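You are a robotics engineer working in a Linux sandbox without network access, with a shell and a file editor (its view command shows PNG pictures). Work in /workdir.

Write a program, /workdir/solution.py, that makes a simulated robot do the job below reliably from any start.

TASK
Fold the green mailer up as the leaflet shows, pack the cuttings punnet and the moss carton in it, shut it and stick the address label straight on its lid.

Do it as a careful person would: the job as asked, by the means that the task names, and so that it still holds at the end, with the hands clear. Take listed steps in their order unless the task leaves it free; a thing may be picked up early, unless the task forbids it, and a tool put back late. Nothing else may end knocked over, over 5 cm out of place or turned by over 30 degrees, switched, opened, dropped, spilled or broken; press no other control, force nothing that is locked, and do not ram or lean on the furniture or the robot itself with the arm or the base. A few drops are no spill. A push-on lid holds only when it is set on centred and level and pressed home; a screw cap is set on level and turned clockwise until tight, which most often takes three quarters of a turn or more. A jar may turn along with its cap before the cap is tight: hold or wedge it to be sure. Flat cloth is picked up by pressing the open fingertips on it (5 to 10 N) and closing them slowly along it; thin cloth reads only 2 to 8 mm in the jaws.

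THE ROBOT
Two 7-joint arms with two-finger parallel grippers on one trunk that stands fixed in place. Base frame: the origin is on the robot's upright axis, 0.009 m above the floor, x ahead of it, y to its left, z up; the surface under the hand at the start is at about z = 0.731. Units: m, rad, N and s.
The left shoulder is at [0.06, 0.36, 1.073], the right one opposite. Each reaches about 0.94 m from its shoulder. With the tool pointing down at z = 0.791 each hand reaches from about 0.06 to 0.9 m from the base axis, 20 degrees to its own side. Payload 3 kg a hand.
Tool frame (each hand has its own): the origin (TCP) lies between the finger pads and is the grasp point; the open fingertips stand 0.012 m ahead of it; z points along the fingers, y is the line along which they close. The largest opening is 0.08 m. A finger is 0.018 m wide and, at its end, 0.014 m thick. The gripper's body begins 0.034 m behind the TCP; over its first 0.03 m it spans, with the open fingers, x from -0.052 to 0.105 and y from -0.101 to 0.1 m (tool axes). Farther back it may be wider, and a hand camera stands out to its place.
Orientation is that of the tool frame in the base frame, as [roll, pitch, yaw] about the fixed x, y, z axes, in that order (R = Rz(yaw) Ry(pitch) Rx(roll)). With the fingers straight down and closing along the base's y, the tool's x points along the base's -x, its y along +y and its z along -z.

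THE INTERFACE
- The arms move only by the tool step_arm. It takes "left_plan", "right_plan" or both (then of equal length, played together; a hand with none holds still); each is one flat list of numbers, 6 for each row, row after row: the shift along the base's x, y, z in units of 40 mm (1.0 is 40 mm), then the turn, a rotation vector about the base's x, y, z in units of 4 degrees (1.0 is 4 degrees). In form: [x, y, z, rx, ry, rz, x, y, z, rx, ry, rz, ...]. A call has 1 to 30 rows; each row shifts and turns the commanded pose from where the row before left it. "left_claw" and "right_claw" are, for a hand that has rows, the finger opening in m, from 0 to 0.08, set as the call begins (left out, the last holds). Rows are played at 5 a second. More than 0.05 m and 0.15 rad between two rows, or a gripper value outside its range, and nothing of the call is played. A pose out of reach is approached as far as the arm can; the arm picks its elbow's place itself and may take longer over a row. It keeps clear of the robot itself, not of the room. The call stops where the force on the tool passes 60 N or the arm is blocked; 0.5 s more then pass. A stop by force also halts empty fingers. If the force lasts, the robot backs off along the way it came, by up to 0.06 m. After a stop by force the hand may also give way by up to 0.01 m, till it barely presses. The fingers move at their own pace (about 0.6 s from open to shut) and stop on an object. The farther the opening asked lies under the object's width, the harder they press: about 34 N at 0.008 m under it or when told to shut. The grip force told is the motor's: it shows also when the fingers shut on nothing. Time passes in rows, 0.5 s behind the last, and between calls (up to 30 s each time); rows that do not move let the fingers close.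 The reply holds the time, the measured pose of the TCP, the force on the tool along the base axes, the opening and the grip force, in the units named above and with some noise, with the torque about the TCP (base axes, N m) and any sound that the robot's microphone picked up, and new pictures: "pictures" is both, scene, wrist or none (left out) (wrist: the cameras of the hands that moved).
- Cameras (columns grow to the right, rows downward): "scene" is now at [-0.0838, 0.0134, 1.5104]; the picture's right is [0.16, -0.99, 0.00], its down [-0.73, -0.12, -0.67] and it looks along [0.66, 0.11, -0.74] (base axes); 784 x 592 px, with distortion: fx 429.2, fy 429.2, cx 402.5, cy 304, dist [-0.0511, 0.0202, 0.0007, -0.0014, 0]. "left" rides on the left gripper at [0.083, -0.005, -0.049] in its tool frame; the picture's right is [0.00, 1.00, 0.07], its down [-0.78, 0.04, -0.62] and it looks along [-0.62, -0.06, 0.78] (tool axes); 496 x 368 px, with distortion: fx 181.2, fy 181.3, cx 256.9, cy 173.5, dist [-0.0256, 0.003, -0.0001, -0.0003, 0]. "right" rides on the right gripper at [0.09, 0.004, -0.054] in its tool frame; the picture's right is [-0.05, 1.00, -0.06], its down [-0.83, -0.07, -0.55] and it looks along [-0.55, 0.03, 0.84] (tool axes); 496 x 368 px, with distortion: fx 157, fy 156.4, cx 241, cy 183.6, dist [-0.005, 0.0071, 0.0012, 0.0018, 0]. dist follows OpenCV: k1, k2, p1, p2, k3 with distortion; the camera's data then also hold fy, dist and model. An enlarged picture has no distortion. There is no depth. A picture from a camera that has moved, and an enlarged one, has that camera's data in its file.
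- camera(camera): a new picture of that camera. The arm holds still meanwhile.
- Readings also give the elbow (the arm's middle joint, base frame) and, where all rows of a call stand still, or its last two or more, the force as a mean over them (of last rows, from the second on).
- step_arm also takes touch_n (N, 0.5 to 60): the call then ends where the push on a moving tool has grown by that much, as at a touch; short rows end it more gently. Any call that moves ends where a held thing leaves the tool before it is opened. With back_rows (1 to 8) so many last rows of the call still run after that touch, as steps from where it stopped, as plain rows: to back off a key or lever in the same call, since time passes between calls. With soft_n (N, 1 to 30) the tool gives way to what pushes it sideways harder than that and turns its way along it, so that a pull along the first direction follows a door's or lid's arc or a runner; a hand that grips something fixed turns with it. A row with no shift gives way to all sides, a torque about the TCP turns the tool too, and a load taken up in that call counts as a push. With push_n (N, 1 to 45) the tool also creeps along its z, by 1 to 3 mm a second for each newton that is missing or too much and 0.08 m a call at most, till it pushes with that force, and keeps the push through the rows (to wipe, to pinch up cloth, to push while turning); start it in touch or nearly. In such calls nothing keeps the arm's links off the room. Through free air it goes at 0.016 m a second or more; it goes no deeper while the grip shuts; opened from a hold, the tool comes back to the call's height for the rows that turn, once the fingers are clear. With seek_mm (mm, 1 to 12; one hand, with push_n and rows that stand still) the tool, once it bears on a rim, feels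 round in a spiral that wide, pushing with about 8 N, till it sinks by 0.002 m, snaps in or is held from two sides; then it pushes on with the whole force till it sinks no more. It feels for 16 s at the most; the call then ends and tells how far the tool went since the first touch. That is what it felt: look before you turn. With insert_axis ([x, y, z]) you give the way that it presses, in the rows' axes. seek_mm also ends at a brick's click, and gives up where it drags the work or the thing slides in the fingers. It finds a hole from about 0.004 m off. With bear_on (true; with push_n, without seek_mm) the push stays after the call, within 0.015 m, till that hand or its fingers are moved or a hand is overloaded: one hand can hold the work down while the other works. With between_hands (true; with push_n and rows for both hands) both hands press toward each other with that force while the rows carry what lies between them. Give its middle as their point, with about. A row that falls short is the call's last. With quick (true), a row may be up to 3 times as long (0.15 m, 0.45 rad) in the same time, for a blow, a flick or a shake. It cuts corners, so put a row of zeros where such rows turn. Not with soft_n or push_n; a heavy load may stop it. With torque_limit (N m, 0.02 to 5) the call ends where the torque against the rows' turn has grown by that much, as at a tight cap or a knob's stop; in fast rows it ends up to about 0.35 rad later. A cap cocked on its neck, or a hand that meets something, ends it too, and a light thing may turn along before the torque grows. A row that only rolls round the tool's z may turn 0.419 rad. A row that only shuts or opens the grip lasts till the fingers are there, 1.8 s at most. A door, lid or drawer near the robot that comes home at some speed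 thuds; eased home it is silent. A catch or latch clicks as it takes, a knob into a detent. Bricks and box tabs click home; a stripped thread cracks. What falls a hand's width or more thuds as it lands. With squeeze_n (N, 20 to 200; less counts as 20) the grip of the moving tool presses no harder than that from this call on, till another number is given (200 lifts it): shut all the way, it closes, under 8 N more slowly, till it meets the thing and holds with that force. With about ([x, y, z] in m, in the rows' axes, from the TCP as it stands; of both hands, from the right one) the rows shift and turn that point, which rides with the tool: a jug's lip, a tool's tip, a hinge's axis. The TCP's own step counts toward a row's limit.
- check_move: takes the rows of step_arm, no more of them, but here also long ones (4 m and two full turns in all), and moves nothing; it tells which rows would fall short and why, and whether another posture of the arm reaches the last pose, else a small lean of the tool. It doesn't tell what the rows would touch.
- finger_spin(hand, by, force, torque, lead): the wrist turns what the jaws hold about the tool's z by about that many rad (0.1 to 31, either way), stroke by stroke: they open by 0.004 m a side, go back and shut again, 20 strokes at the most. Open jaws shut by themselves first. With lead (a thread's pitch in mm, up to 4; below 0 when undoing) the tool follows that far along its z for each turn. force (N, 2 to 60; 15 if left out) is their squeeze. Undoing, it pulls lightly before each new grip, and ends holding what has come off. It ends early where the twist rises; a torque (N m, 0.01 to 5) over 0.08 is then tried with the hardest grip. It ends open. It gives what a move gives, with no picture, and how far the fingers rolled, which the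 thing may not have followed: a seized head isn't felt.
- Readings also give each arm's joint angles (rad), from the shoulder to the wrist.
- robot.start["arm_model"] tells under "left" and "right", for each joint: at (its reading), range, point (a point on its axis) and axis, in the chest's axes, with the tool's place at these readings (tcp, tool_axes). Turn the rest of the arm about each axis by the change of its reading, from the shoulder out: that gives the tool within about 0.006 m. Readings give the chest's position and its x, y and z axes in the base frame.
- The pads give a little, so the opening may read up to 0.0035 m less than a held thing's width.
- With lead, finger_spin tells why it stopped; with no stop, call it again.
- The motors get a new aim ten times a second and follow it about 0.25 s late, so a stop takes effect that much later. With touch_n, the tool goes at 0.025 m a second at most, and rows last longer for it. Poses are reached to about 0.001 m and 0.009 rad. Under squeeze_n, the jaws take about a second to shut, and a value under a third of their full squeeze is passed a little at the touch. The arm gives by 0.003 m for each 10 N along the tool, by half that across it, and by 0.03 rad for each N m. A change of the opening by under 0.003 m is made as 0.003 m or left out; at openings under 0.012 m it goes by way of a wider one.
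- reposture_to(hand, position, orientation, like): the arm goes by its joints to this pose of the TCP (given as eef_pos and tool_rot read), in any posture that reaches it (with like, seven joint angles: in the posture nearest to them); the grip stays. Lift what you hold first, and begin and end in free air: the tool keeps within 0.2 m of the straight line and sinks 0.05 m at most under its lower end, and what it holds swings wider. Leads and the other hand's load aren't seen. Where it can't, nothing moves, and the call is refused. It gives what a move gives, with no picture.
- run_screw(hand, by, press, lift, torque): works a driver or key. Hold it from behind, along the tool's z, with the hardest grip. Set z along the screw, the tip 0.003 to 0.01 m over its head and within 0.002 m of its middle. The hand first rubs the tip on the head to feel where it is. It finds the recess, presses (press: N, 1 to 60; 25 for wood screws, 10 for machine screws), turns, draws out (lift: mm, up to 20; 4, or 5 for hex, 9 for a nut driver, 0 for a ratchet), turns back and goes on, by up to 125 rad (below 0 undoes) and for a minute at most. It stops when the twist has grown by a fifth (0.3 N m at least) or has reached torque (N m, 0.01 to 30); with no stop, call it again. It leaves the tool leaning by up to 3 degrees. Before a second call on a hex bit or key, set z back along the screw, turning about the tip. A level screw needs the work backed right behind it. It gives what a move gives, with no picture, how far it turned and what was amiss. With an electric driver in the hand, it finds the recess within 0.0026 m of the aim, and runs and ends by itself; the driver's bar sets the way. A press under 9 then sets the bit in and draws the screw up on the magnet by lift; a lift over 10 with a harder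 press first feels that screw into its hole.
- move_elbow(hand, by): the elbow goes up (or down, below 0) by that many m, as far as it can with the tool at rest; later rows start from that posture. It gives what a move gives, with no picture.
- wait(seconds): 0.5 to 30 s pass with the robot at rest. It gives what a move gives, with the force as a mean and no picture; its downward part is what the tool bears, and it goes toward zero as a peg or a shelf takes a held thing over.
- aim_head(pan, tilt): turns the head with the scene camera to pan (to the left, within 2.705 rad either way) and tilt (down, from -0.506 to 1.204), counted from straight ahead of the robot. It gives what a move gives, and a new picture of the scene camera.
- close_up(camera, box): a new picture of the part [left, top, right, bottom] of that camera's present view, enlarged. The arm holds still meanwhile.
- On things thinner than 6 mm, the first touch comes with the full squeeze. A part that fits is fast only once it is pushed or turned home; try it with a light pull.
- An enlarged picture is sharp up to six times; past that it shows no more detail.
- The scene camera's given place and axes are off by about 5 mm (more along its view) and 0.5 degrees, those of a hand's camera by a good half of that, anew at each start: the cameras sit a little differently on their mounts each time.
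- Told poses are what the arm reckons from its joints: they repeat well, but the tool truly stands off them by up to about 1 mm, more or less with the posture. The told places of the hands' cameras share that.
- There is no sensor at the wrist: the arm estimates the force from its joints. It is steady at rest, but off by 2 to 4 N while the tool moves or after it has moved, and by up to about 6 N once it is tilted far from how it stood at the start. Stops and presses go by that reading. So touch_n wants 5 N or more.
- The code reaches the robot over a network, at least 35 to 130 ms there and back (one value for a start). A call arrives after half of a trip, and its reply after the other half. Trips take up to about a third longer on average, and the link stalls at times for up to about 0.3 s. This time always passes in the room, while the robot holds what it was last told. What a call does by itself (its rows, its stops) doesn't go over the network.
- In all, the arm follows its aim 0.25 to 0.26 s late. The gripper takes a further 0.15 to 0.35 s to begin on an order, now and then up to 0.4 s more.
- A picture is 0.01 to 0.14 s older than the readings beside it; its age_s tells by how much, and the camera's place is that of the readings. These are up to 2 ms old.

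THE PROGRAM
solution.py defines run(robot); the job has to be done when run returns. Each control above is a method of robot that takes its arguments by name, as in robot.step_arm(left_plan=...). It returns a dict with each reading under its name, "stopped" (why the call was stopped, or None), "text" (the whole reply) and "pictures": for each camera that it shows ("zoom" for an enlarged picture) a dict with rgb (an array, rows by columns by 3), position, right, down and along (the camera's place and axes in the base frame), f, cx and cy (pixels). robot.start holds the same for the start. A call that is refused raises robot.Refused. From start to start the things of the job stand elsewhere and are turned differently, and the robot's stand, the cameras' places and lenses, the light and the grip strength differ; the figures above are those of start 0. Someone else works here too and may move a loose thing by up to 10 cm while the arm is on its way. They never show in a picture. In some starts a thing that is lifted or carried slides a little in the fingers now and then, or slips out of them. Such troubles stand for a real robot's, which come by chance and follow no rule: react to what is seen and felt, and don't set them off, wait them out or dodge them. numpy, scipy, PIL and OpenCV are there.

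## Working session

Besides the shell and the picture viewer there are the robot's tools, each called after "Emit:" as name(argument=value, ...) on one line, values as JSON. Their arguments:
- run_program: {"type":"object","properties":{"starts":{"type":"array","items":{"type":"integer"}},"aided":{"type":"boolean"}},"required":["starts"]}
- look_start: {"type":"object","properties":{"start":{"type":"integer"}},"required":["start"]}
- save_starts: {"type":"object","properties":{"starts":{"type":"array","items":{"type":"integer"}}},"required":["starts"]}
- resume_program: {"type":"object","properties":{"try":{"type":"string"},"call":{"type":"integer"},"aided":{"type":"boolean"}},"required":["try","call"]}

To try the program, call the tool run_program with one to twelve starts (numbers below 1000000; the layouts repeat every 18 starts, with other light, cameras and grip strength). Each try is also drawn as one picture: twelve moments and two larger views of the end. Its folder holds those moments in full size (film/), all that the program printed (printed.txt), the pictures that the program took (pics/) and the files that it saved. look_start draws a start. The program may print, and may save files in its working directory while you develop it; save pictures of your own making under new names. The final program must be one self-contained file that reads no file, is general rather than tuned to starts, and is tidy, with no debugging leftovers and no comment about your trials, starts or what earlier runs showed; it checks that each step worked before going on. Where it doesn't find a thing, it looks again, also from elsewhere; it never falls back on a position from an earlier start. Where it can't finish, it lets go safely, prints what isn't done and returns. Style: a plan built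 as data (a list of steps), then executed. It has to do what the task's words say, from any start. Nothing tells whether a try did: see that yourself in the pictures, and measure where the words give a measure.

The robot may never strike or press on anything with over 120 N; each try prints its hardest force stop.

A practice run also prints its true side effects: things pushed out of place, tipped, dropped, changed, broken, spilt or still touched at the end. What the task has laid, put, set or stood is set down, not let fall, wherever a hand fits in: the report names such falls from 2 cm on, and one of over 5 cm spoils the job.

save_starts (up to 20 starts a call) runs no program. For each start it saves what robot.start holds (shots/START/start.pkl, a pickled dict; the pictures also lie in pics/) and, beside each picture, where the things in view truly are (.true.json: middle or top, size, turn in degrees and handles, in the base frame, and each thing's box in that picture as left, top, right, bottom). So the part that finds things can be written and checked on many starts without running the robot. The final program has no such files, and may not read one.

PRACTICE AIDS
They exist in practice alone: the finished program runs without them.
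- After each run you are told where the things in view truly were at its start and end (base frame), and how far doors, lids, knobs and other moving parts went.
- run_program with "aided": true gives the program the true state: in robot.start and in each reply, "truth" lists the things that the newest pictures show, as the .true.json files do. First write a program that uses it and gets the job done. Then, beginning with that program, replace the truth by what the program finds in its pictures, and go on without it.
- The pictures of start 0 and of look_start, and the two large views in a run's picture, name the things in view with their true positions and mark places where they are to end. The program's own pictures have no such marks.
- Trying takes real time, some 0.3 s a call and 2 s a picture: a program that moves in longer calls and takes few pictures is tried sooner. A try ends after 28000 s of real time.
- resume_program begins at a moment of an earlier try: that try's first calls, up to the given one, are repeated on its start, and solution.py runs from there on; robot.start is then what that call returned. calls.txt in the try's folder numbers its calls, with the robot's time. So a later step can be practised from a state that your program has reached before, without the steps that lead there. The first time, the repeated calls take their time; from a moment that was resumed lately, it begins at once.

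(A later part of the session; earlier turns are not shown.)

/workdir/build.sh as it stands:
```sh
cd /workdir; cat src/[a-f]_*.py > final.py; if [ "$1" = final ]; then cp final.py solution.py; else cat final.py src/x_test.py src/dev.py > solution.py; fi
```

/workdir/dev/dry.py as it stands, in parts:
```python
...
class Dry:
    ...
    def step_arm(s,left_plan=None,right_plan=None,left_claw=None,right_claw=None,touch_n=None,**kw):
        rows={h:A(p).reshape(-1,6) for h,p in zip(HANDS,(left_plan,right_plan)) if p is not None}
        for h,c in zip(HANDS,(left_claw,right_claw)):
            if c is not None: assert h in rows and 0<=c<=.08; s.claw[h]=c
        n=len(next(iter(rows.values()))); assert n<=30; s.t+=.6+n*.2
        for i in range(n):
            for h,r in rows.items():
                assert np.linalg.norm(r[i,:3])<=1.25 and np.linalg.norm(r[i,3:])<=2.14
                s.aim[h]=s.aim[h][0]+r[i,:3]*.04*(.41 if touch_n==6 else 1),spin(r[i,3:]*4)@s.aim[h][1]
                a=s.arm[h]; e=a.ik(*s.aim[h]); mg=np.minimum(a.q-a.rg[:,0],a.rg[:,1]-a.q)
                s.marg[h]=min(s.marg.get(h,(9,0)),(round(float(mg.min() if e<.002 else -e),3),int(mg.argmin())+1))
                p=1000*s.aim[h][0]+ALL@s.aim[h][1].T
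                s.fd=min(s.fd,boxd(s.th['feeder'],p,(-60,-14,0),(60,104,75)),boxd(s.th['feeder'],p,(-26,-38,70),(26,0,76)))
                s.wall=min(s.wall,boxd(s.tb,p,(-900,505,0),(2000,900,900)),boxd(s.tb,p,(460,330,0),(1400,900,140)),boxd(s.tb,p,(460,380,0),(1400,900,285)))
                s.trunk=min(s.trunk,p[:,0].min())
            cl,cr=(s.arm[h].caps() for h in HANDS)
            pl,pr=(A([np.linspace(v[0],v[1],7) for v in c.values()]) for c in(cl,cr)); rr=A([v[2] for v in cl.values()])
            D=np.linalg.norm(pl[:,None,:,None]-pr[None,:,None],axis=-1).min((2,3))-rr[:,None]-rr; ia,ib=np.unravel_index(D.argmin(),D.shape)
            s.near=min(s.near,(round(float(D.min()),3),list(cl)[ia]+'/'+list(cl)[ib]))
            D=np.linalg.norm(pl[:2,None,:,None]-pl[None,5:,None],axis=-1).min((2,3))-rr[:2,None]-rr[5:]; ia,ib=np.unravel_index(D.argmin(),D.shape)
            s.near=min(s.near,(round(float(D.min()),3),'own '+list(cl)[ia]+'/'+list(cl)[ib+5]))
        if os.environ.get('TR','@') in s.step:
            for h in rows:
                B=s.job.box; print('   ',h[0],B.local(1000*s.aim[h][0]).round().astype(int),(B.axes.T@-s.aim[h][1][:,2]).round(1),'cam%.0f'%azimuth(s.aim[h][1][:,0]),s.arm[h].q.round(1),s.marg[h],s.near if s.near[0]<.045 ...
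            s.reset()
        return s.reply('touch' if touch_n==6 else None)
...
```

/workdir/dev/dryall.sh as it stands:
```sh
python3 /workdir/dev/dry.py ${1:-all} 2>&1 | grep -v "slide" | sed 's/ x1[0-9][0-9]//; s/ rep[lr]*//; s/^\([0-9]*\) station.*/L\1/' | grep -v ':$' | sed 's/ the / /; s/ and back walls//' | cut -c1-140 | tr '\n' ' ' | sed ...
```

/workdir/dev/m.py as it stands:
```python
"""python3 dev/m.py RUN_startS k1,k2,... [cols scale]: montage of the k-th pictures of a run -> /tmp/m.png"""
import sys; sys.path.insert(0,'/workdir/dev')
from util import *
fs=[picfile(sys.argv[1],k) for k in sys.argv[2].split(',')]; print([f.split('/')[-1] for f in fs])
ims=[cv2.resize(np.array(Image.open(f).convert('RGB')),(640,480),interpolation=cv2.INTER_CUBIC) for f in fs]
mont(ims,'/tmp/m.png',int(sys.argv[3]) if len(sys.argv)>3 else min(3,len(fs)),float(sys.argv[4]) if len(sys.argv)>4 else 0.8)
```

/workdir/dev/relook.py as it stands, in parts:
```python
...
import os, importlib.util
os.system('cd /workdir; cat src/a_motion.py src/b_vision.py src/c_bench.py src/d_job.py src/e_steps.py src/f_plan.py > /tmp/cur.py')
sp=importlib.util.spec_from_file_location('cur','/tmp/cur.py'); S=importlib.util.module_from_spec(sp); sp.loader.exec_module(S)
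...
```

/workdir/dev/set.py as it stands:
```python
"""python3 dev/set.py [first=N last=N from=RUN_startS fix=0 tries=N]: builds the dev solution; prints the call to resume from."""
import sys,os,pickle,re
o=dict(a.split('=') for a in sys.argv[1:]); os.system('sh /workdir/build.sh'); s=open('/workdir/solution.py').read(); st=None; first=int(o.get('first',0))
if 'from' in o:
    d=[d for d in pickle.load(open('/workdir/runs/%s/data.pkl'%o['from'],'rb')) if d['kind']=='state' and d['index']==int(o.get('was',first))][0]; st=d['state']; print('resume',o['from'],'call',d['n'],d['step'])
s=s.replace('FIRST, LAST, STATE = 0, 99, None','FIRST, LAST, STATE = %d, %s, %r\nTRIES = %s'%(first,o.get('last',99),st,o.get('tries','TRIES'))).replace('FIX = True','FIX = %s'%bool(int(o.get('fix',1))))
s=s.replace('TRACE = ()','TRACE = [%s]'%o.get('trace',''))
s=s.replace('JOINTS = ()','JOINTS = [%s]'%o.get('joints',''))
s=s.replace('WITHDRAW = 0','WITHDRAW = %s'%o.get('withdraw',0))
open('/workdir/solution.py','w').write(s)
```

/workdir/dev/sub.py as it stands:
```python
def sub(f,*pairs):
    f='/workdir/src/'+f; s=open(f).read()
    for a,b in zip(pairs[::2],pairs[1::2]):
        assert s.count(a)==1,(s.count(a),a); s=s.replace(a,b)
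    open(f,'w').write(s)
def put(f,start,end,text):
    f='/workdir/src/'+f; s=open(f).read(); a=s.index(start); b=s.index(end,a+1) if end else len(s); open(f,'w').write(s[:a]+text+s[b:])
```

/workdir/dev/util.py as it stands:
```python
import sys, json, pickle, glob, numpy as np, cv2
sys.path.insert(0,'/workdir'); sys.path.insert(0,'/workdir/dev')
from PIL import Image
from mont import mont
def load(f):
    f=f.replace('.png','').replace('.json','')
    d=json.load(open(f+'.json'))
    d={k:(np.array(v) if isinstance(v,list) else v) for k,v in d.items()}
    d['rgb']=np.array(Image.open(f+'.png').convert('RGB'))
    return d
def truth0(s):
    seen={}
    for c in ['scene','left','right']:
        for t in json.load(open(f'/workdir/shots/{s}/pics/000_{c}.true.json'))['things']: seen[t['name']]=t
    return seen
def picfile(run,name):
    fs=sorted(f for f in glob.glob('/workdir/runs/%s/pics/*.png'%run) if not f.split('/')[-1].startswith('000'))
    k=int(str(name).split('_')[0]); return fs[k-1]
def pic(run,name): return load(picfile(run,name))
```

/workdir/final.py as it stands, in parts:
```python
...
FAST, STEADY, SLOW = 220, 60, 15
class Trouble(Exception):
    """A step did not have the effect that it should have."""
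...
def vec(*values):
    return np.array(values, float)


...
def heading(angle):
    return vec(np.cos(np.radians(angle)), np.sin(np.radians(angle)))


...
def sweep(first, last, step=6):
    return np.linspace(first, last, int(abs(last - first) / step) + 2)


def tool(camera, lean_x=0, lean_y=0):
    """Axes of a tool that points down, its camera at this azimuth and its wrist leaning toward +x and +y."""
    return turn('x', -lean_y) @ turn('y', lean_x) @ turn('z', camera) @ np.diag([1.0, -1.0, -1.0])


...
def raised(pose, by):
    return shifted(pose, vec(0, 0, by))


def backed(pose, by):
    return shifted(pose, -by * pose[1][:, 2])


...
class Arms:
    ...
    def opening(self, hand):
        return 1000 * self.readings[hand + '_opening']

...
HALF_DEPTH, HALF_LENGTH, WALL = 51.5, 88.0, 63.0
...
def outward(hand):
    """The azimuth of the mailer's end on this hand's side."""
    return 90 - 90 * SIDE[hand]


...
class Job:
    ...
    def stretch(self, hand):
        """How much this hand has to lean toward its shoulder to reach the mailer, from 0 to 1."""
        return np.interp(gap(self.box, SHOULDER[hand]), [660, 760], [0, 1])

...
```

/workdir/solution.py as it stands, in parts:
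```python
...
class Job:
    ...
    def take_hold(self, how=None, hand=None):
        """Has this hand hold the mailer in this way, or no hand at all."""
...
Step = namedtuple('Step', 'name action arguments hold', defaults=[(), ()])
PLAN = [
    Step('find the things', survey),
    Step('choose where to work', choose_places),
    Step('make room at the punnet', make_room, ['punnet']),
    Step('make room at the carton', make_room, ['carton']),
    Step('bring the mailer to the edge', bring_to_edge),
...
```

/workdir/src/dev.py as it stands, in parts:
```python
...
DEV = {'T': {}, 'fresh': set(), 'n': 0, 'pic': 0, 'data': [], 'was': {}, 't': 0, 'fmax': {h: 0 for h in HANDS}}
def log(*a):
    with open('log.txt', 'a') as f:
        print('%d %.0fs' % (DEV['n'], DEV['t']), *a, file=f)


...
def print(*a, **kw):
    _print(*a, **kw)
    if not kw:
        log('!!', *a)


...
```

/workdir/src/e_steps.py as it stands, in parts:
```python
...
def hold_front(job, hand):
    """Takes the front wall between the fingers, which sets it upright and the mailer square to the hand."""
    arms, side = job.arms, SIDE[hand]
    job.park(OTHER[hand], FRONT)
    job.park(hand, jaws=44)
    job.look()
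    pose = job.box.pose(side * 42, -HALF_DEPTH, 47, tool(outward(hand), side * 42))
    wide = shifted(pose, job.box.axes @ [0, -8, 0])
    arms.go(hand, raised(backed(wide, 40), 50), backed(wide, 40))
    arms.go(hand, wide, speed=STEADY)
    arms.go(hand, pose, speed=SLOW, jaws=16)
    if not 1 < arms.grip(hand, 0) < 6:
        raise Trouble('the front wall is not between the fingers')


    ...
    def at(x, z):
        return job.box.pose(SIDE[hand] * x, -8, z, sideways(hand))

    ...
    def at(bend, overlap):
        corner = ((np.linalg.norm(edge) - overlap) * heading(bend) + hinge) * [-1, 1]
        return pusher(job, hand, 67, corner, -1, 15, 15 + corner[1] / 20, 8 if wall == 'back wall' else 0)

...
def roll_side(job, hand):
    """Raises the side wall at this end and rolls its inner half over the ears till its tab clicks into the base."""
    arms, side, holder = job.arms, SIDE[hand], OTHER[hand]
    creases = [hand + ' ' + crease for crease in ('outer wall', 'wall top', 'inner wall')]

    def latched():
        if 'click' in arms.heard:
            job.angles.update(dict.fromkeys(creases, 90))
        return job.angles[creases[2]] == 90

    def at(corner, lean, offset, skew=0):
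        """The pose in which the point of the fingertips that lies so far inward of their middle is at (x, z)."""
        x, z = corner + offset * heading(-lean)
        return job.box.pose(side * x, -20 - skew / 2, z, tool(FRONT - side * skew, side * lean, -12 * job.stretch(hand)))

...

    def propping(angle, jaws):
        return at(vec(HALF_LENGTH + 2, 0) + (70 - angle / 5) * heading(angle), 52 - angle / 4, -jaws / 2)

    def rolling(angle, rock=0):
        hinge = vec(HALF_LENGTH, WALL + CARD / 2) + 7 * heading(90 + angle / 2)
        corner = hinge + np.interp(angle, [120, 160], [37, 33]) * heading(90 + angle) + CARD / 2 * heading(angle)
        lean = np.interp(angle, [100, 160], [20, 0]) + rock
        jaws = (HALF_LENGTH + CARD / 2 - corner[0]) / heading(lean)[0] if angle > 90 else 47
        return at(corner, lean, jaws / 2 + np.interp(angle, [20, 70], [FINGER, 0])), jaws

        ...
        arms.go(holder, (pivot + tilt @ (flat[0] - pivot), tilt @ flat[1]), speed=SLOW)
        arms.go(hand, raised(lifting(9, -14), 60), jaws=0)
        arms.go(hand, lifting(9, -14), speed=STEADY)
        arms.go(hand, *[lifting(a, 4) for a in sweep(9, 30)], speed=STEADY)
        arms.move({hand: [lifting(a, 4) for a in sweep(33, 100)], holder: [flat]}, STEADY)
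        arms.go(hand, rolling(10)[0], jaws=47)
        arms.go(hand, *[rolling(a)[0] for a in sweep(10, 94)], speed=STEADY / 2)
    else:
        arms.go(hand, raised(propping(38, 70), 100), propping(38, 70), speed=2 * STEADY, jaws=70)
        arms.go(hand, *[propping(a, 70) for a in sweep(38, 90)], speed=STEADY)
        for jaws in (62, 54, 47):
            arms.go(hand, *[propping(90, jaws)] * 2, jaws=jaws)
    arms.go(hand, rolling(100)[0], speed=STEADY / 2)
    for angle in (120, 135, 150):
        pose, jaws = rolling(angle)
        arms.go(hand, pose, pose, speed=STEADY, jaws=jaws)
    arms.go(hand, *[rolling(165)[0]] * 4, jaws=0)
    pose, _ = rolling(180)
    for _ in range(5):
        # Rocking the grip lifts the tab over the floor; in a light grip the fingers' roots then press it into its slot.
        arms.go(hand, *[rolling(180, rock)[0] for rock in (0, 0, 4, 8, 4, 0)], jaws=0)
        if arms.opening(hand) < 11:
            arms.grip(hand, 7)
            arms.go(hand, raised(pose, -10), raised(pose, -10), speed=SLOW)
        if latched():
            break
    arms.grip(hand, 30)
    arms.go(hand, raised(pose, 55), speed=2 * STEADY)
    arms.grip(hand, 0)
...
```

```bash
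cd /workdir/dev && python3 - <<'EOF'
from sub import *
sub('e_steps.py',
"47, tool(outward(hand), side * 42)", "50, tool(outward(hand), side * 45)",
"side * lean, -12 * job.stretch(hand)))", "side * lean, apart))",
"""('outer wall', 'wall top', 'inner wall')]
""", """('outer wall', 'wall top', 'inner wall')]
    apart = job.stretch('right') * {'left': 5, 'right': -12}[hand]
""")
EOF
cd /workdir; DRIFT=14,3 sh dev/dryall.sh all; sed -n 320,328p runs/062_start136/calls.txt; python3 dev/set.py first=15 last=16 from=062_start136 fix=0 tries=1 trace=15 withdraw=1
```

```text
L0 L1 L2 stick label on: feeder(8,cam) L3 L4 make room at carton: feeder(4,block) L5 make room at punnet: feeder(7,block) 12s cpu put creased mailer in place: feeder(5,pilot) L6 make room at punnet: feeder(9,block) put creased mailer in place: feeder(7,pilot) fold right ears in: feeder(11,wrist) L7 L8 stick label on: feeder(7,cam) L9 pack punnet: feeder(11,body) L10 L11 L12 bring mailer to the edge: feeder(6,body) put creased mailer in place: feeder(10,pilot) roll left wall in: r(0.048,6) pack punnet: feeder(6,body) L13 L14 make room at carton: feeder(9,block) L15 put creased mailer in place: feeder(1,cam) fold right ears in: feeder(9,wrist) L16 make room at punnet: feeder(8,cam) stick label on: near(0.008,wrist/body) L17 make room at punnet: feeder(5,body) pack punnet: wall(4,body) 
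320 566.4 s step_arm
321 568.2 s step_arm
322 571.0 s step_arm
323 577.6 s step_arm
324 578.8 s step_arm
325 578.9 s camera
326 579.0 s camera
327 579.1 s camera
328 581.4 s step_arm
resume 062_start136 call 278 roll the left wall in
```

Emit:
resume_program(try="062_start136", call=324, aided=true)

```text
start 136: the program ran to its end; ended at 699 s after 125 calls; force stops 0; side effects: pk box hangs over the edge; picture: runs/068_start136/film.png
truly, at the start (base frame, m): green mailer middle [0.5, 0.23, 0.735], turned -94.0 degrees; cuttings punnet middle [0.517, -0.144, 0.745], turned -30.0 degrees; green mailer inside top [0.504, 0.23, 0.737], turned -94.0 degrees; moss carton middle [0.69, -0.217, 0.742], turned 16.0 degrees; address label middle [0.58, -0.035, 0.809], turned -79.0 degrees; green mailer back wall middle [0.583, 0.225, 0.735], turned to -0.0 degrees (shut 90.0, open 0.0); corner post middle [0.753, -0.364, 0.799], turned -67.0 degrees; green mailer left back ear middle [0.588, 0.332, 0.735], turned to 0.0 degrees (shut 90.0, open 0.0); clear pane middle [0.633, -0.403, 0.788], turned -62.0 degrees; green mailer lid middle [0.664, 0.219, 0.735], turned to -0.0 degrees (shut 90.0, open 0.0); mailer leaflet middle [0.828, -0.087, 0.876], turned -79.0 degrees; green mailer left lid wing middle [0.67, 0.319, 0.735], turned to 0.0 degrees (shut 90.0, open 0.0); clear pane middle [0.605, -0.418, 0.788], turned -62.0 degrees; green mailer left outer wall middle [0.508, 0.35, 0.735], turned to -0.0 degrees (shut 90.0, open 0.0); corner post middle [0.767, -0.397, 0.799], turned -67.0 degrees; green mailer left wall top middle [0.51, 0.385, 0.735], turned to -0.0 degrees (shut 90.0, open 0.0)
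truly, at the end (base frame, m): green mailer middle [0.388, 0.15, 0.735], turned -94.0 degrees; cuttings punnet middle [0.489, -0.151, 0.745], turned -26.0 degrees; green mailer inside top [0.392, 0.15, 0.737], turned -94.0 degrees; moss carton middle [0.69, -0.217, 0.742], turned 16.0 degrees; address label middle [0.58, -0.035, 0.809], turned -79.0 degrees; light switch rocker middle [0.798, 0.425, 1.187], turned to 7.0 degrees (shut -7.0, open 7.0); clear pane middle [0.539, -0.453, 0.788], turned -62.0 degrees; clear pane middle [0.571, -0.437, 0.788], turned -62.0 degrees; clear pane middle [0.605, -0.418, 0.788], turned -62.0 degrees; green mailer left lid wing middle [0.422, 0.223, 0.848], turned to 94.5 degrees (shut 90.0, open 0.0); green mailer tuck flap middle [0.44, 0.147, 0.926], turned to 0.8 degrees (shut 90.0, open 0.0); clear pane middle [0.633, -0.403, 0.788], turned -62.0 degrees; pane holder middle [0.588, -0.427, 0.746], turned -62.0 degrees; green mailer left wall top middle [0.394, 0.235, 0.798], turned to 91.8 degrees (shut 90.0, open 0.0); green mailer lid middle [0.44, 0.147, 0.848], turned to 0.4 degrees (shut 90.0, open 0.0); corner post middle [0.753, -0.364, 0.799], turned -67.0 degrees
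truly, parts that move: green mailer back wall turns from 90 (shut) to 0 (open) degrees: -0 at the start, -0 to 146.4 on the way, 89.4 at the end; green mailer left back ear turns from 90 (shut) to 0 (open) degrees: 0 at the start, -23.2 to 150.3 on the way, 89.4 at the end; green mailer lid turns from 90 (shut) to 0 (open) degrees: -0 at the start, -1.5 to 1.9 on the way, 0.4 at the end; green mailer left lid wing turns from 90 (shut) to 0 (open) degrees: 0 at the start, 0 to 164 on the way, 94.5 at the end; green mailer left outer wall turns from 90 (shut) to 0 (open) degrees: -0 at the start, -2 to 90.4 on the way, 89.6 at the end; green mailer left wall top turns from 90 (shut) to 0 (open) degrees: -0 at the start, -0.4 to 99 on the way, 91.8 at the end; light switch rocker turns from -7 (shut) to 7 (open) degrees: 7 at the start, 7 to 7 on the way, 7 at the end; green mailer left inner wall turns from 90 (shut) to 0 (open) degrees: -0 at the start, -0 to 101.5 on the way, 87.5 at the end
The mailer is folded, packed, shut and labelled.
```

```bash
cd /workdir; grep -v ",150 \|,149 " runs/068_start136/log.txt | cut -c1-130
```

```text
9 595s STEP 15 roll the left wall in | before: 2 2
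12 597s p1 l -247,78,374 g80 F-1,-2,-1 o0,0,1 box=5,0,0,0,0 lwt=57 liw=24
15 600s p3 l -249,0,148 g80 F1,-2,0 o-1,0,0 fw=90 bw=89 lfe=91 lbe=89 low=51
18 601s p5 r 718,5,375 g80 F-1,0,0 o1,-2,1
24 605s   look 009 0.79 d=0.7,-2.2,0.2 low=51(0) 
27 608s p12 r 69,-59,78 g44 F-1,-1,0 o0,-2,0 box=1,-2,0,0,0
30 609s p14 r 42,-59,50 g44 F0,-1,0 o1,-2,0
33 611s p16 r 41,-51,50 g16 F-1,-2,0 o1,-2,0
36 613s p18 r 41,-52,50 g3 F0,-2,0 o1,-2,0 box=1,1,1,-1,0
39 613s   look 020 0.81 d=-0.4,-0.6,-0.0 
42 617s p23 l -112,-20,60 g70 F0,-2,1 o0,-1,0 box=0,-1,1,0,0 low=47 lwt=70 liw=30
45 620s p25 l -59,-20,67 g70 F-1,-1,0 o1,-1,-1 low=90 lwt=57 liw=24
48 621s p27 l -62,-20,65 g62 F-1,-2,0 o1,-1,0
51 623s p29 l -65,-20,63 g54 F-1,-1,0 o2,-1,0
54 624s p31 l -69,-20,62 g47 F-2,-2,2 o1,-1,-1
57 625s p33 l -67,-19,55 g47 F-2,-1,1 o1,-1,-1 lwt=71 liw=28
60 627s p35 l -69,-20,44 g40 F-4,1,-1 o3,-1,1 lwt=86 liw=36
63 629s p37 l -71,-19,39 g36 F-1,0,1 o1,-1,0 lwt=94 liw=39
64 631s   > stopped in row 2 (left hand): the held thing left the tool; the comman
66 631s p39 l -75,-19,37 g25 F-2,-1,0 o0,-2,-1 box=2,-1,1,0,0 lwt=99 liw=50
69 632s p41 l -76,-19,36 g25 F1,-3,0 o-1,0,-1
72 633s p43 l -80,-19,35 g18 F1,-1,1 o-2,-1,-1 lwt=92 liw=70
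75 635s p45 l -83,-19,36 g14 F3,1,10 o-5,0,-1 box=0,-1,0,0,0 lwt=75 liw=96
78 637s p47 l -85,-19,35 g10 F-1,-1,10 o-5,0,-1 lwt=79 liw=102
81 640s p49 l -84,-19,35 g10 F0,-1,-1 o-2,-1,-1
82 642s   > heard: click
84 642s p51 l -84,-19,26 g10 F-2,0,12 o-2,-1,-1 lwt=91 liw=90
87 644s p53 l -84,-19,26 g30 F-3,1,0 o-1,-1,0 box=2,-1,1,0,0
90 645s p55 l -85,-20,86 g30 F-1,0,-2 o-1,-1,-1
93 647s p57 l -85,-20,86 g0 F-1,0,-1 o-1,-1,0
96 649s p59 l -84,-20,73 g0 F1,-1,-1 o0,-1,0
99 650s p61 l -84,-20,66 g0 F-1,-2,2 o0,-1,-1
102 652s p63 l -86,-19,102 g0 F-1,0,0 o-1,-1,0
102 652s STEP 16 fold the left wing | before: 12 5
107 655s   look 065 0.78 d=0.4,-0.8,0.1 
120 685s   look 068 0.78 d=0.5,-1.1,0.2 llw=96 
124 697s   > heard: thud
125 699s !! The mailer is folded, packed, shut and labelled.
125 699s END
```

```bash
cd /workdir && python3 - <<'EOF'
import glob,re
for f in sorted(glob.glob('runs/06[2]_*/log.txt')+glob.glob('runs/05[356]_*/log.txt')):
    out=[]; last=None; st=0; step=None
    for l in open(f):
        n=int(l.split()[0])
        if 'STEP' in l: step=l
        if 'look' in l: last=n; st=0
        if 'left the tool' in l: st+=1
        if 'click' in l and 'roll' in step: out.append('%s:%d(%d)'%(step.split()[6][0],n-last,st))
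    print(f[5:17],*out)
EOF
sed -n 343,364p runs/062_start136/calls.txt | awk '{printf "%s:%.1f ", $1, $2-p; p=$2}'
```

```text
053_start109 r:17(1) l:16(0)
053_start115
053_start117
055_start10/ r:16(0) l:17(0)
055_start115 r:17(1) l:16(0)
055_start117
055_start22/ r:17(1) l:17(0)
056_start10/ r:16(0) l:17(0)
056_start117 r:17(0) l:18(1)
062_start127 r:16(0) l:16(0)
062_start130 r:16(1) l:16(0)
062_start133 r:16(0) l:18(0)
062_start135 r:15(0) l:18(2)
062_start136 r:16(0) l:21(0) l:29(0) l:31(0)
062_start137 r:15(0) l:16(0)
062_start138 r:16(1) l:16(0)
062_start139 r:16(1) l:16(0)
062_start140 r:16(0) l:17(0)
062_start141 r:15(0) l:15(0)
062_start142 r:17(1) l:17(1)
062_start143 r:17(1) l:17(1)
343:610.4 344:5.7 345:3.1 346:1.6 347:1.5 348:1.0 349:1.4 350:1.9 351:2.5 352:1.2 353:1.6 354:2.6 355:2.6 356:2.6 357:2.6 358:2.6 359:3.0 360:1.4 361:1.4 362:1.0 363:1.6 364:1.2 
```

```bash
cd /workdir && cat > src/x_test.py <<'EOF'


def slow_roll(job, hand):
    job.arms.pace = 0.35
    roll_side(job, hand)
    job.take_hold()


PLAN[15] = Step('roll the left wall in', slow_roll, ['left'], (hold_front, 'right'))
EOF
cd dev; python3 - <<'EOF'
from sub import *
sub('e_steps.py',
"""    for _ in range(5):
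        # Rocking""", """    for rock in (8, 10, 12, 14, 16, 16, 16):
        # Rocking""",
"*[rolling(180, rock)[0] for rock in (0, 0, 4, 8, 4, 0)]", "*[rolling(180, rock * part)[0] for part in (0, 0, 0.5, 1, 0.5, 0)]")
EOF
cd ..; python3 dev/set.py first=15 last=15 from=062_start136 fix=0 tries=1 trace=15 withdraw=1; sed -i "s/{'left': 5, 'right': -12}/{'left': 0, 'right': -12}/" solution.py
```

```text
resume 062_start136 call 278 roll the left wall in
```

Emit:
resume_program(try="062_start136", call=324, aided=true)

```text
start 136: the program ran to its end; ended at 716 s after 123 calls; force stops 0; side effects: none; picture: runs/069_start136/film.png
truly, at the start (base frame, m): green mailer middle [0.5, 0.23, 0.735], turned -94.0 degrees; cuttings punnet middle [0.517, -0.144, 0.745], turned -30.0 degrees; green mailer inside top [0.504, 0.23, 0.737], turned -94.0 degrees; moss carton middle [0.69, -0.217, 0.742], turned 16.0 degrees; address label middle [0.58, -0.035, 0.809], turned -79.0 degrees; green mailer back wall middle [0.583, 0.225, 0.735], turned to -0.0 degrees (shut 90.0, open 0.0); corner post middle [0.753, -0.364, 0.799], turned -67.0 degrees; green mailer left back ear middle [0.588, 0.332, 0.735], turned to 0.0 degrees (shut 90.0, open 0.0); clear pane middle [0.633, -0.403, 0.788], turned -62.0 degrees; green mailer lid middle [0.664, 0.219, 0.735], turned to -0.0 degrees (shut 90.0, open 0.0); mailer leaflet middle [0.828, -0.087, 0.876], turned -79.0 degrees; green mailer left lid wing middle [0.67, 0.319, 0.735], turned to 0.0 degrees (shut 90.0, open 0.0); clear pane middle [0.605, -0.418, 0.788], turned -62.0 degrees; green mailer left outer wall middle [0.508, 0.35, 0.735], turned to -0.0 degrees (shut 90.0, open 0.0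); corner post middle [0.767, -0.397, 0.799], turned -67.0 degrees; green mailer left wall top middle [0.51, 0.385, 0.735], turned to -0.0 degrees (shut 90.0, open 0.0)
truly, at the end (base frame, m): green mailer middle [0.441, 0.28, 0.735], turned -88.0 degrees; cuttings punnet middle [0.489, -0.151, 0.745], turned -26.0 degrees; green mailer inside top [0.445, 0.28, 0.737], turned -88.0 degrees; moss carton middle [0.69, -0.217, 0.742], turned 16.0 degrees; address label middle [0.58, -0.035, 0.809], turned -79.0 degrees; green mailer tuck flap middle [0.495, 0.282, 0.926], turned to 0.9 degrees (shut 90.0, open 0.0); green mailer left lid wing middle [0.49, 0.382, 0.848], turned to 0.1 degrees (shut 90.0, open 0.0); light switch rocker middle [0.798, 0.425, 1.187], turned to 7.0 degrees (shut -7.0, open 7.0); green mailer lid middle [0.494, 0.282, 0.848], turned to -1.0 degrees (shut 90.0, open 0.0); green mailer left inner wall middle [0.437, 0.394, 0.812], turned to 80.2 degrees (shut 90.0, open 0.0); clear pane middle [0.539, -0.453, 0.788], turned -62.0 degrees; green mailer left wall top middle [0.437, 0.412, 0.786], turned to 1.2 degrees (shut 90.0, open 0.0); clear pane middle [0.571, -0.437, 0.788], turned -62.0 degrees; clear pane middle [0.605, -0.418, 0.788], turned -62.0 degrees; green mailer left back ear middle [0.467, 0.367, 0.766], turned to 88.5 degrees (shut 90.0, open 0.0); clear pane middle [0.633, -0.403, 0.788], turned -62.0 degrees
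truly, parts that move: green mailer back wall turns from 90 (shut) to 0 (open) degrees: -0 at the start, -0 to 90.5 on the way, 90 at the end; green mailer left back ear turns from 90 (shut) to 0 (open) degrees: 0 at the start, 0 to 106.8 on the way, 88.5 at the end; green mailer lid turns from 90 (shut) to 0 (open) degrees: -0 at the start, -1 to 0.5 on the way, -1 at the end; green mailer left lid wing turns from 90 (shut) to 0 (open) degrees: 0 at the start, 0 to 0.1 on the way, 0.1 at the end; green mailer left outer wall turns from 90 (shut) to 0 (open) degrees: -0 at the start, -0 to 86.4 on the way, 49.4 at the end; green mailer left wall top turns from 90 (shut) to 0 (open) degrees: -0 at the start, -25.7 to 72 on the way, 1.2 at the end; green mailer left inner wall turns from 90 (shut) to 0 (open) degrees: 24.4 at the start, 24.2 to 140.2 on the way, 80.2 at the end; green mailer left front ear turns from 90 (shut) to 0 (open) degrees: 91.1 at the start, 87.7 to 107.3 on the way, 87.7 at the end
Could not roll the left wall in: the tab did not click
Not done: roll the left wall in, fold the left wing, put the box in place, fold the right wing, draw the box near, fold the tuck flap, pack the punnet, pack the carton, shut the lid, set the box clear, stick the label on, press the label down.
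```

```bash
cd /workdir; grep -v ",150 \|,149 " runs/069_start136/log.txt | cut -c1-130 | sed -n '7,45p'
```

```text
30 608s p14 r 42,-59,50 g44 F0,-2,0 o-2,-1,0
33 610s p16 r 42,-51,50 g16 F0,-1,0 o-2,-1,0
36 612s p18 r 42,-51,51 g3 F0,-1,0 o-2,-1,0 box=1,1,1,-1,0
39 612s   look 020 0.81 d=-0.3,-0.8,-0.1 
42 618s p23 l -113,-20,60 g70 F0,-2,1 o-1,-1,-1 box=0,-1,1,0,0 low=38 lwt=70 liw=29
45 621s p25 l -60,-20,71 g72 F-5,-3,11 o2,0,-1 low=86 lwt=41 liw=24
48 623s p27 l -65,-20,69 g71 F-6,-5,11 o2,1,-1 low=81 lwt=33 liw=40
51 625s p29 l -69,-20,68 g69 F-9,-4,12 o4,0,0 box=2,0,1,0,0 low=77 liw=47
54 626s p31 l -72,-19,66 g68 F-8,-2,13 o4,0,0 low=73 liw=50
57 627s p33 l -71,-19,60 g66 F-10,-6,19 o5,0,1 lwt=38 liw=55
60 630s p35 l -70,-19,46 g57 F-4,3,5 o6,-1,1 low=77 lwt=-24 liw=131
63 632s p37 l -72,-20,42 g55 F-3,-2,7 o5,0,0 lwt=-21 liw=136
66 633s p39 l -74,-19,40 g56 F-1,-1,11 o4,0,-1 lfe=96 lbe=94 lwt=-13 liw=129
69 635s p41 l -76,-19,39 g56 F6,-5,13 o-5,3,-1 box=-1,-1,0,0,0 lfe=99 lbe=98
72 638s p43 l -79,-19,38 g56 F10,-5,16 o-11,4,-1 box=-4,-1,0,0,0 lfe=96 lwt=-6 liw=124
75 641s p45 l -78,-20,37 g56 F7,-5,13 o-10,3,-1 lbe=94
78 644s p47 l -79,-20,36 g56 F10,-8,16 o-12,4,-1 lfe=91 lbe=91
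81 648s p49 l -79,-20,36 g56 F9,-7,11 o-12,2,0 box=-6,-1,0,0,0
84 651s p51 l -79,-20,36 g56 F8,-5,12 o-12,2,0
87 655s p53 l -79,-20,35 g56 F7,-7,11 o-12,4,1
90 659s p55 l -79,-20,36 g56 F7,-6,12 o-12,3,0
93 662s p57 l -74,-20,36 g55 F2,-1,-2 o-3,-2,0 box=-2,-2,1,1,0 lwt=-13 liw=130
96 664s p59 l -82,-21,83 g55 F6,-1,-7 o-5,-1,15 box=-16,-1,25,1,15 lfe=88 lbe=88 low=67 lwt=-18
99 665s p61 l -82,-21,83 g55 F5,-1,-6 o-4,-2,16
102 666s p63 l -83,-19,77 g55 F-1,-2,8 o-7,3,14 box=-15,-1,21,1,13 lfe=94 lbe=94
105 668s p65 l -82,-19,64 g56 F-4,-2,13 o-4,1,9 box=-10,-1,13,0,8 lfe=107 lbe=107
108 670s p67 l -84,-21,98 g55 F-1,0,-8 o5,-3,17 box=-16,0,31,1,20 lfe=88 lbe=88 low=60 lwt=-26 liw=140
108 670s !! Could not roll the left wall in: the tab did not click
123 716s !! Not done: roll the left wall in, fold the left wing, put the box in place, fold the right wing, draw the box near, fol
123 716s END
```

```bash
cd /workdir/dev; python3 - <<'EOF'
from sub import *
sub('e_steps.py',
"""    def propping(angle, jaws):
        return at(vec(HALF_LENGTH + 2, 0) + (70 - angle / 5) * heading(angle), 52 - angle / 4, -jaws / 2)
""", """    def propping(angle):
        return at(vec(HALF_LENGTH + 2, 0) + (68 - angle / 5) * heading(angle), 54 - angle / 4, -47 / 2)
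""",
"""        arms.go(hand, raised(propping(38, 70), 100), propping(38, 70), speed=2 * STEADY, jaws=70)
        arms.go(hand, *[propping(a, 70) for a in sweep(38, 90)], speed=STEADY)
        for jaws in (62, 54, 47):
            arms.go(hand, *[propping(90, jaws)] * 2, jaws=jaws)
""", """        arms.go(hand, raised(backed(propping(38), 30), 80), backed(propping(38), 30), jaws=47)
        arms.go(hand, *map(propping, sweep(38, 90)), speed=STEADY)
""",
"""    pose, _ = rolling(180)
""", """    if arms.opening(hand) > 30:
        raise Trouble('the wall does not fold between the fingers')
    pose, _ = rolling(180)
""")
EOF
cd ..; cat > src/x_test.py <<'EOF'


def slow_roll(job, hand):
    job.arms.pace = 0.35
    go = job.arms.go

    def broken(h, *path, **kw):
        if len(path) == 6 and kw.get('jaws') == 0:
            raise Trouble('test')
        return go(h, *path, **kw)
    if not DEV.get('once'):
        DEV['once'] = 1; job.arms.go = broken
    try:
        roll_side(job, hand)
    finally:
        job.arms.go = go
    job.take_hold()


PLAN[15] = Step('roll the left wall in', slow_roll, ['left'], (hold_front, 'right'))
EOF
python3 dev/set.py first=15 last=15 from=062_start136 fix=0 tries=2 trace=15 withdraw=1
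```

```text
resume 062_start136 call 278 roll the left wall in
```

Emit:
resume_program(try="062_start136", call=324, aided=true)

```text
start 136: the program ran to its end; ended at 789 s after 201 calls; force stops 0; side effects: none; picture: runs/070_start136/film.png
truly, at the start (base frame, m): green mailer middle [0.5, 0.23, 0.735], turned -94.0 degrees; cuttings punnet middle [0.517, -0.144, 0.745], turned -30.0 degrees; green mailer inside top [0.504, 0.23, 0.737], turned -94.0 degrees; moss carton middle [0.69, -0.217, 0.742], turned 16.0 degrees; address label middle [0.58, -0.035, 0.809], turned -79.0 degrees; green mailer back wall middle [0.583, 0.225, 0.735], turned to -0.0 degrees (shut 90.0, open 0.0); corner post middle [0.753, -0.364, 0.799], turned -67.0 degrees; green mailer left back ear middle [0.588, 0.332, 0.735], turned to 0.0 degrees (shut 90.0, open 0.0); clear pane middle [0.633, -0.403, 0.788], turned -62.0 degrees; green mailer lid middle [0.664, 0.219, 0.735], turned to -0.0 degrees (shut 90.0, open 0.0); mailer leaflet middle [0.828, -0.087, 0.876], turned -79.0 degrees; green mailer left lid wing middle [0.67, 0.319, 0.735], turned to 0.0 degrees (shut 90.0, open 0.0); clear pane middle [0.605, -0.418, 0.788], turned -62.0 degrees; green mailer left outer wall middle [0.508, 0.35, 0.735], turned to -0.0 degrees (shut 90.0, open 0.0); corner post middle [0.767, -0.397, 0.799], turned -67.0 degrees; green mailer left wall top middle [0.51, 0.385, 0.735], turned to -0.0 degrees (shut 90.0, open 0.0)
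truly, at the end (base frame, m): green mailer middle [0.442, 0.266, 0.735], turned -86.0 degrees; cuttings punnet middle [0.489, -0.151, 0.745], turned -26.0 degrees; green mailer inside top [0.446, 0.266, 0.737], turned -86.0 degrees; moss carton middle [0.69, -0.217, 0.742], turned 16.0 degrees; address label middle [0.58, -0.035, 0.809], turned -79.0 degrees; green mailer tuck flap middle [0.494, 0.269, 0.926], turned to 0.9 degrees (shut 90.0, open 0.0); green mailer left lid wing middle [0.487, 0.369, 0.848], turned to 0.1 degrees (shut 90.0, open 0.0); light switch rocker middle [0.798, 0.425, 1.187], turned to 7.0 degrees (shut -7.0, open 7.0); green mailer lid middle [0.494, 0.269, 0.848], turned to 0.3 degrees (shut 90.0, open 0.0); clear pane middle [0.539, -0.453, 0.788], turned -62.0 degrees; green mailer left wall top middle [0.436, 0.351, 0.799], turned to 88.9 degrees (shut 90.0, open 0.0); clear pane middle [0.571, -0.437, 0.788], turned -62.0 degrees; clear pane middle [0.605, -0.418, 0.788], turned -62.0 degrees; clear pane middle [0.633, -0.403, 0.788], turned -62.0 degrees; green mailer left outer wall middle [0.436, 0.354, 0.767], turned to 89.6 degrees (shut 90.0, open 0.0); green mailer left inner wall middle [0.436, 0.347, 0.768], turned to 90.5 degrees (shut 90.0, open 0.0)
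truly, parts that move: green mailer back wall turns from 90 (shut) to 0 (open) degrees: -0 at the start, -0 to 89.4 on the way, 89.4 at the end; green mailer left back ear turns from 90 (shut) to 0 (open) degrees: 0 at the start, 0 to 90.2 on the way, 89.4 at the end; green mailer lid turns from 90 (shut) to 0 (open) degrees: -0 at the start, -0 to 0.5 on the way, 0.3 at the end; green mailer left lid wing turns from 90 (shut) to 0 (open) degrees: 0 at the start, 0 to 0.1 on the way, 0.1 at the end; green mailer left outer wall turns from 90 (shut) to 0 (open) degrees: -0 at the start, -0 to 90.4 on the way, 89.6 at the end; green mailer left wall top turns from 90 (shut) to 0 (open) degrees: -0 at the start, -0 to 98.9 on the way, 88.9 at the end; green mailer left inner wall turns from 90 (shut) to 0 (open) degrees: 24.4 at the start, 24.4 to 109.5 on the way, 90.5 at the end; green mailer left front ear turns from 90 (shut) to 0 (open) degrees: 91.1 at the start, 88.9 to 91.1 on the way, 89.4 at the end
Could not roll the left wall in: test
The mailer is folded, packed, shut and labelled.
```

```bash
cd /workdir; grep -v ",150 \|,149 " runs/070_start136/log.txt | cut -c1-130 | sed -n '9,65p'
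```

```text
36 613s p18 r 42,-52,50 g3 F-1,-1,0 o-1,-1,-2 box=1,1,1,-1,0
39 613s   look 020 0.80 d=-0.3,-0.3,-0.1 
42 619s p23 l -140,-18,74 g47 F-1,-3,0 o0,-1,1
45 622s p25 l -69,-20,61 g47 F-3,0,2 o2,-1,0 low=90
48 624s p27 l -67,-20,56 g47 F-4,0,3 o4,-1,0 lwt=70 liw=28
51 626s p29 l -69,-20,46 g42 F-5,0,3 o3,-1,0 lwt=84 liw=33
54 628s p31 l -72,-20,40 g33 F-6,-1,4 o5,-1,1 lwt=95 liw=39
55 629s   > stopped in row 3 (left hand): the held thing left the tool; the comman
57 629s p33 l -75,-20,37 g27 F1,-1,0 o-1,-1,0 lwt=99 liw=47
60 631s p35 l -77,-20,37 g27 F2,-2,1 o-1,0,0
63 633s p37 l -79,-19,37 g19 F2,-1,5 o-4,0,0 liw=61
63 633s !! Could not roll the left wall in: test
81 681s p39 l -250,75,374 g80 F-2,-1,0 o0,0,1 lwt=58 liw=32
84 688s p41 l -248,9,170 g80 F0,-1,-1 o-1,1,0 low=52
90 689s   look 045 0.83 d=-0.3,-2.1,-0.6 
102 702s p54 r 711,3,376 g80 F0,1,0 o0,0,0
105 708s p56 r 328,0,188 g44 F0,1,1 o0,-2,-1
111 710s   look 060 0.84 d=0.5,-2.1,-0.1 
114 716s p63 r 72,-59,78 g44 F0,0,-1 o-1,-2,0
117 718s p65 r 44,-59,50 g44 F0,0,0 o-2,-2,0
120 719s p67 r 44,-51,50 g16 F0,-2,0 o-2,-1,0
123 722s p69 r 44,-51,50 g3 F0,-1,0 o-2,-1,0 box=1,1,1,0,0
126 722s   look 071 0.78 d=-0.0,-0.6,0.3 
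129 728s p74 l -139,-16,75 g47 F1,-2,1 o0,0,1 box=0,-1,1,0,0
132 731s p76 l -68,-17,63 g47 F-5,0,3 o2,-1,1 low=90
135 732s p78 l -66,-17,57 g47 F-5,-3,3 o2,-1,0 lwt=63
138 734s p80 l -67,-17,47 g42 F-4,-1,4 o3,-1,0 lwt=76 liw=39
141 736s p82 l -70,-17,43 g34 F-6,1,4 o6,-2,0 box=2,0,1,0,0 lwt=85 liw=46
142 738s   > stopped in row 3 (left hand): the held thing left the tool; the comman
144 738s p84 l -74,-17,40 g28 F-1,-1,1 o1,-1,-1 lwt=94 liw=50
147 739s p86 l -76,-19,37 g25 F1,0,1 o0,-3,0 lwt=98 liw=53
150 741s p88 l -80,-20,35 g19 F2,-1,2 o-2,-1,-1 liw=64
153 744s p90 l -83,-20,36 g14 F4,-4,12 o-7,0,0 box=0,-1,0,0,0 lwt=78 liw=92
156 747s p92 l -84,-19,35 g10 F3,-1,9 o-6,-1,1 lwt=70 liw=107
159 749s p94 l -83,-20,35 g9 F3,-1,1 o-2,-2,0 box=2,-1,1,0,0
160 751s   > heard: click
162 751s p96 l -84,-19,25 g10 F3,0,8 o-3,-2,0 lwt=89 liw=91
165 754s p98 l -83,-18,25 g30 F-1,-1,0 o0,-1,0
168 756s p100 l -85,-21,86 g30 F-1,0,0 o-1,-1,0
171 758s p102 l -85,-21,86 g0 F0,-1,0 o-1,-1,0
174 759s p104 l -85,-20,74 g0 F-2,-1,0 o-1,-1,0
177 761s p106 l -85,-20,67 g0 F-3,-2,2 o0,-1,0
180 763s p108 l -85,-20,101 g0 F-1,-2,0 o-1,-1,0
183 765s p110 r 46,-52,50 g28 F-1,-1,0 o0,-2,0
186 767s p112 r 75,-52,85 g28 F-1,-1,0 o-1,-2,-2
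189 770s p114 l -85,-21,265 g0 F0,-2,-1 o0,-1,0
192 773s p116 l -167,69,375 g80 F0,0,0 o0,-1,0
195 777s p118 r 76,-50,265 g28 F-2,1,0 o1,0,1
198 784s p120 r 472,-10,333 g80 F-1,1,0 o-1,0,-2
201 788s p122 r 710,13,375 g80 F-1,0,0 o1,-1,-1
201 788s !! The mailer is folded, packed, shut and labelled.
201 788s END
```

```bash
cd /workdir; : > src/x_test.py; cd dev; python3 - <<'EOF'
from sub import *
sub('e_steps.py', "(8, 10, 12, 14, 16, 16, 16)", "(8, 9, 10, 11, 12, 12, 12, 12)")
EOF
cd ..; sed -i "s/if s.fd\[0\]<15 else '')/if s.fd[0]<15 else '',flush=True)/" dev/dry.py; TR="right ears" python3 dev/dry.py 12 2>&1 | cut -c1-150; TR="roll the left" python3 dev/dry.py 12 2>&1 | cut -c1-150 | grep " r "; python3 -c "
import pickle
st=pickle.load(open('shots/12/start.pkl','rb'))
m=st['arm_model']['right']; print([j['range'] for j in m['joints']] if 'joints' in m else m)"
```

```text
    r [250   0 162] [-0. -0.  1.] cam-97 [ 0.5  0.2  0.4  2.4 -0.1  0.6 -0.5] (0.663, 4)  
    r [250   0 162] [-0. -0.  1.] cam143 [ 0.7  0.2  0.1  2.4 -0.   0.6  1.5] (0.562, 7)  
    r [154  40  27] [ 0.7 -0.   0.7] cam83 [0.4 0.8 0.5 1.9 2.1 0.2 0.3] (0.571, 7)  (13, 'body')
    r [136  40  22] [ 0.7 -0.   0.7] cam83 [0.4 0.8 0.5 1.9 2.  0.2 0.3] (0.731, 6)  
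    r [136  40  22] [ 0.7 -0.   0.7] cam83 [0.4 0.8 0.5 1.9 2.  0.2 0.4] (0.733, 6)  
    r [111   1  26] [ 0.8 -0.   0.6] cam83 [0.5 0.8 0.4 1.9 2.3 0.3 0.2] (0.573, 5)  
    r [154  20  27] [ 0.7 -0.   0.7] cam83 [0.5 0.7 0.4 2.  2.1 0.2 0.3] (0.638, 5)  (14, 'body')
    r [154 -82  27] [ 0.7 -0.   0.7] cam83 [0.7 0.6 0.4 2.1 2.6 0.3 0.1] (0.293, 5)  
    r [138 -82  22] [ 0.7 -0.   0.7] cam83 [0.7 0.7 0.3 2.1 2.6 0.3 0.1] (0.291, 5)  
    r [111 -27  26] [ 0.8 -0.   0.6] cam83 [0.6 0.7 0.4 2.  2.4 0.3 0.2] (0.311, 5)  
    r [154 -20  27] [ 0.7 -0.   0.7] cam83 [0.6 0.7 0.4 2.1 2.3 0.3 0.2] (0.509, 5)  
    r [154   0  27] [ 0.7 -0.   0.7] cam83 [0.6 0.7 0.4 2.  2.2 0.3 0.3] (0.634, 5)  (12, 'body')
    r [124   0  22] [ 0.7 -0.   0.7] cam83 [0.6 0.7 0.4 1.9 2.2 0.3 0.3] (0.635, 5)  
    r [124   0  22] [ 0.7 -0.   0.7] cam83 [0.6 0.7 0.4 1.9 2.2 0.3 0.3] (0.636, 5)  
    r [71  0 30] [0.8 0.  0.6] cam83 [0.7 0.8 0.3 1.8 2.3 0.4 0.3] (0.537, 5)  
    r [109   0  26] [ 0.8 -0.   0.6] cam83 [0.7 0.7 0.3 1.9 2.3 0.4 0.3] (0.537, 5)  
    r [158   0  97] [ 0.7 -0.   0.7] cam83 [0.6 0.5 0.4 2.1 2.1 0.2 0.6] (0.613, 5)  (12, 'body')
12 station 175,72,0 (723) pack +40 (686) 812s 389 calls
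  bring the mailer to the edge: feeder(6,body)
  tune the cameras: repl
  crease the front and back walls: x133
  raise the front wall: x167
  pack the punnet: feeder(6,body)
  stick the label on: x145
    r [250 -20 162] [ 0. -0.  1.] cam173 [ 1.   0.1 -0.1  2.4  0.   0.6  1. ] (0.624, 4)  
    r [250   0 162] [0. 0. 1.] cam-97 [ 0.8  0.2  0.   2.4 -0.   0.6 -0.6] (0.627, 4)  
    r [ 79 -59  87] [0.7 0.  0.7] cam-97 [ 0.1  1.1  1.1  2.2  0.7 -0.5 -1.6] (0.077, 6)  
    r [ 50 -59  58] [0.7 0.  0.7] cam-97 [ 0.3  1.1  1.   2.1  0.6 -0.5 -1.5] (0.084, 6)  
    r [ 50 -51  58] [0.7 0.  0.7] cam-97 [ 0.3  1.1  0.9  2.1  0.5 -0.4 -1.4] (0.115, 6)  
    r [ 50 -51  58] [0.7 0.  0.7] cam-97 [ 0.3  1.1  0.9  2.1  0.5 -0.4 -1.4] (0.133, 6)  
    r [ 55 -51  61] [0.8 0.  0.6] cam-97 [ 0.2  1.2  1.   2.1  0.3 -0.5 -1.4] (0.065, 6)  
    r [ 50 -51  58] [0.7 0.  0.7] cam-97 [ 0.3  1.   0.8  2.1  0.3 -0.4 -1.1] (0.142, 6)  
{'at': [0.1103, -0.24731, 0.09826, 2.38168, 0.02827, 1.00705, 0.19059], 'range': [[-2.86234, 2.86234], [-1.72788, 1.72788], [-2.86234, 2.86234], [0.10472, 3.03687], [-2.86234, 2.86234], [-0.57596, 3.12414], [-3.64774, 2.07694]], 'point': [[0.06, -0.36, 0.0], [0.06, -0.36, 0.0], [-0.0169, -0.3685, 0.3064], [0.0614, -0.3517, 0.3265], [0.4228, -0.2796, 0.1907], [0.4228, -0.2796, 0.1907], [0.5091, -0.263, 0.0836]], 'axis': [[0.0, 0.0, 1.0], [-0.1101, 0.9939, 0.0], [-0.2432, -0.027, 0.9696], [-0.2042, 0.9786, -0.024], [0.8295, 0.16, -0.535], [-0.1894, 0.9819, -0.0001], [-0.0008, -0.0003, -1.0]], 'slides': [False, False, False, False, False, False, False], 'tcp': [0.509, -0.263, -0.0164], 'tool_axes': [[-1.0, 0.0001, 0.0008], [0.0001, 1.0, -0.0003], [-0.0008, -0.0003, -1.0]]}
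```

```bash
cd /workdir; sed -n 408,418p runs/062_start143/calls.txt; python3 dev/m.py 062_start143 112,116,117 3 0.8; python3 - <<'EOF'
import pickle
D=pickle.load(open('runs/062_start143/data.pkl','rb'))
for d in D:
    if d['kind']=='find' and d['name']=='carton': print(d['n'],d['found'])
EOF
```

```text
408 709.0 s camera
409 711.2 s step_arm
410 713.0 s step_arm
411 713.1 s camera
412 714.6 s step_arm
413 717.0 s step_arm
414 721.6 s step_arm
415 723.0 s step_arm
416 725.0 s step_arm
417 726.6 s step_arm
418 728.2 s step_arm
['449_right.png', '488_right.png', '491_right.png']
17 ([452.22, -210.24, 733.0], -48.0)
411 ([449.05, -208.67, 733.0], -49.0)
448 ([462.96, -287.62, 733.0], -49.0)
451 ([464.05, -286.28, 733.0], -49.0)
467 ([480.55, 157.62, 758.02], -93.18)
```

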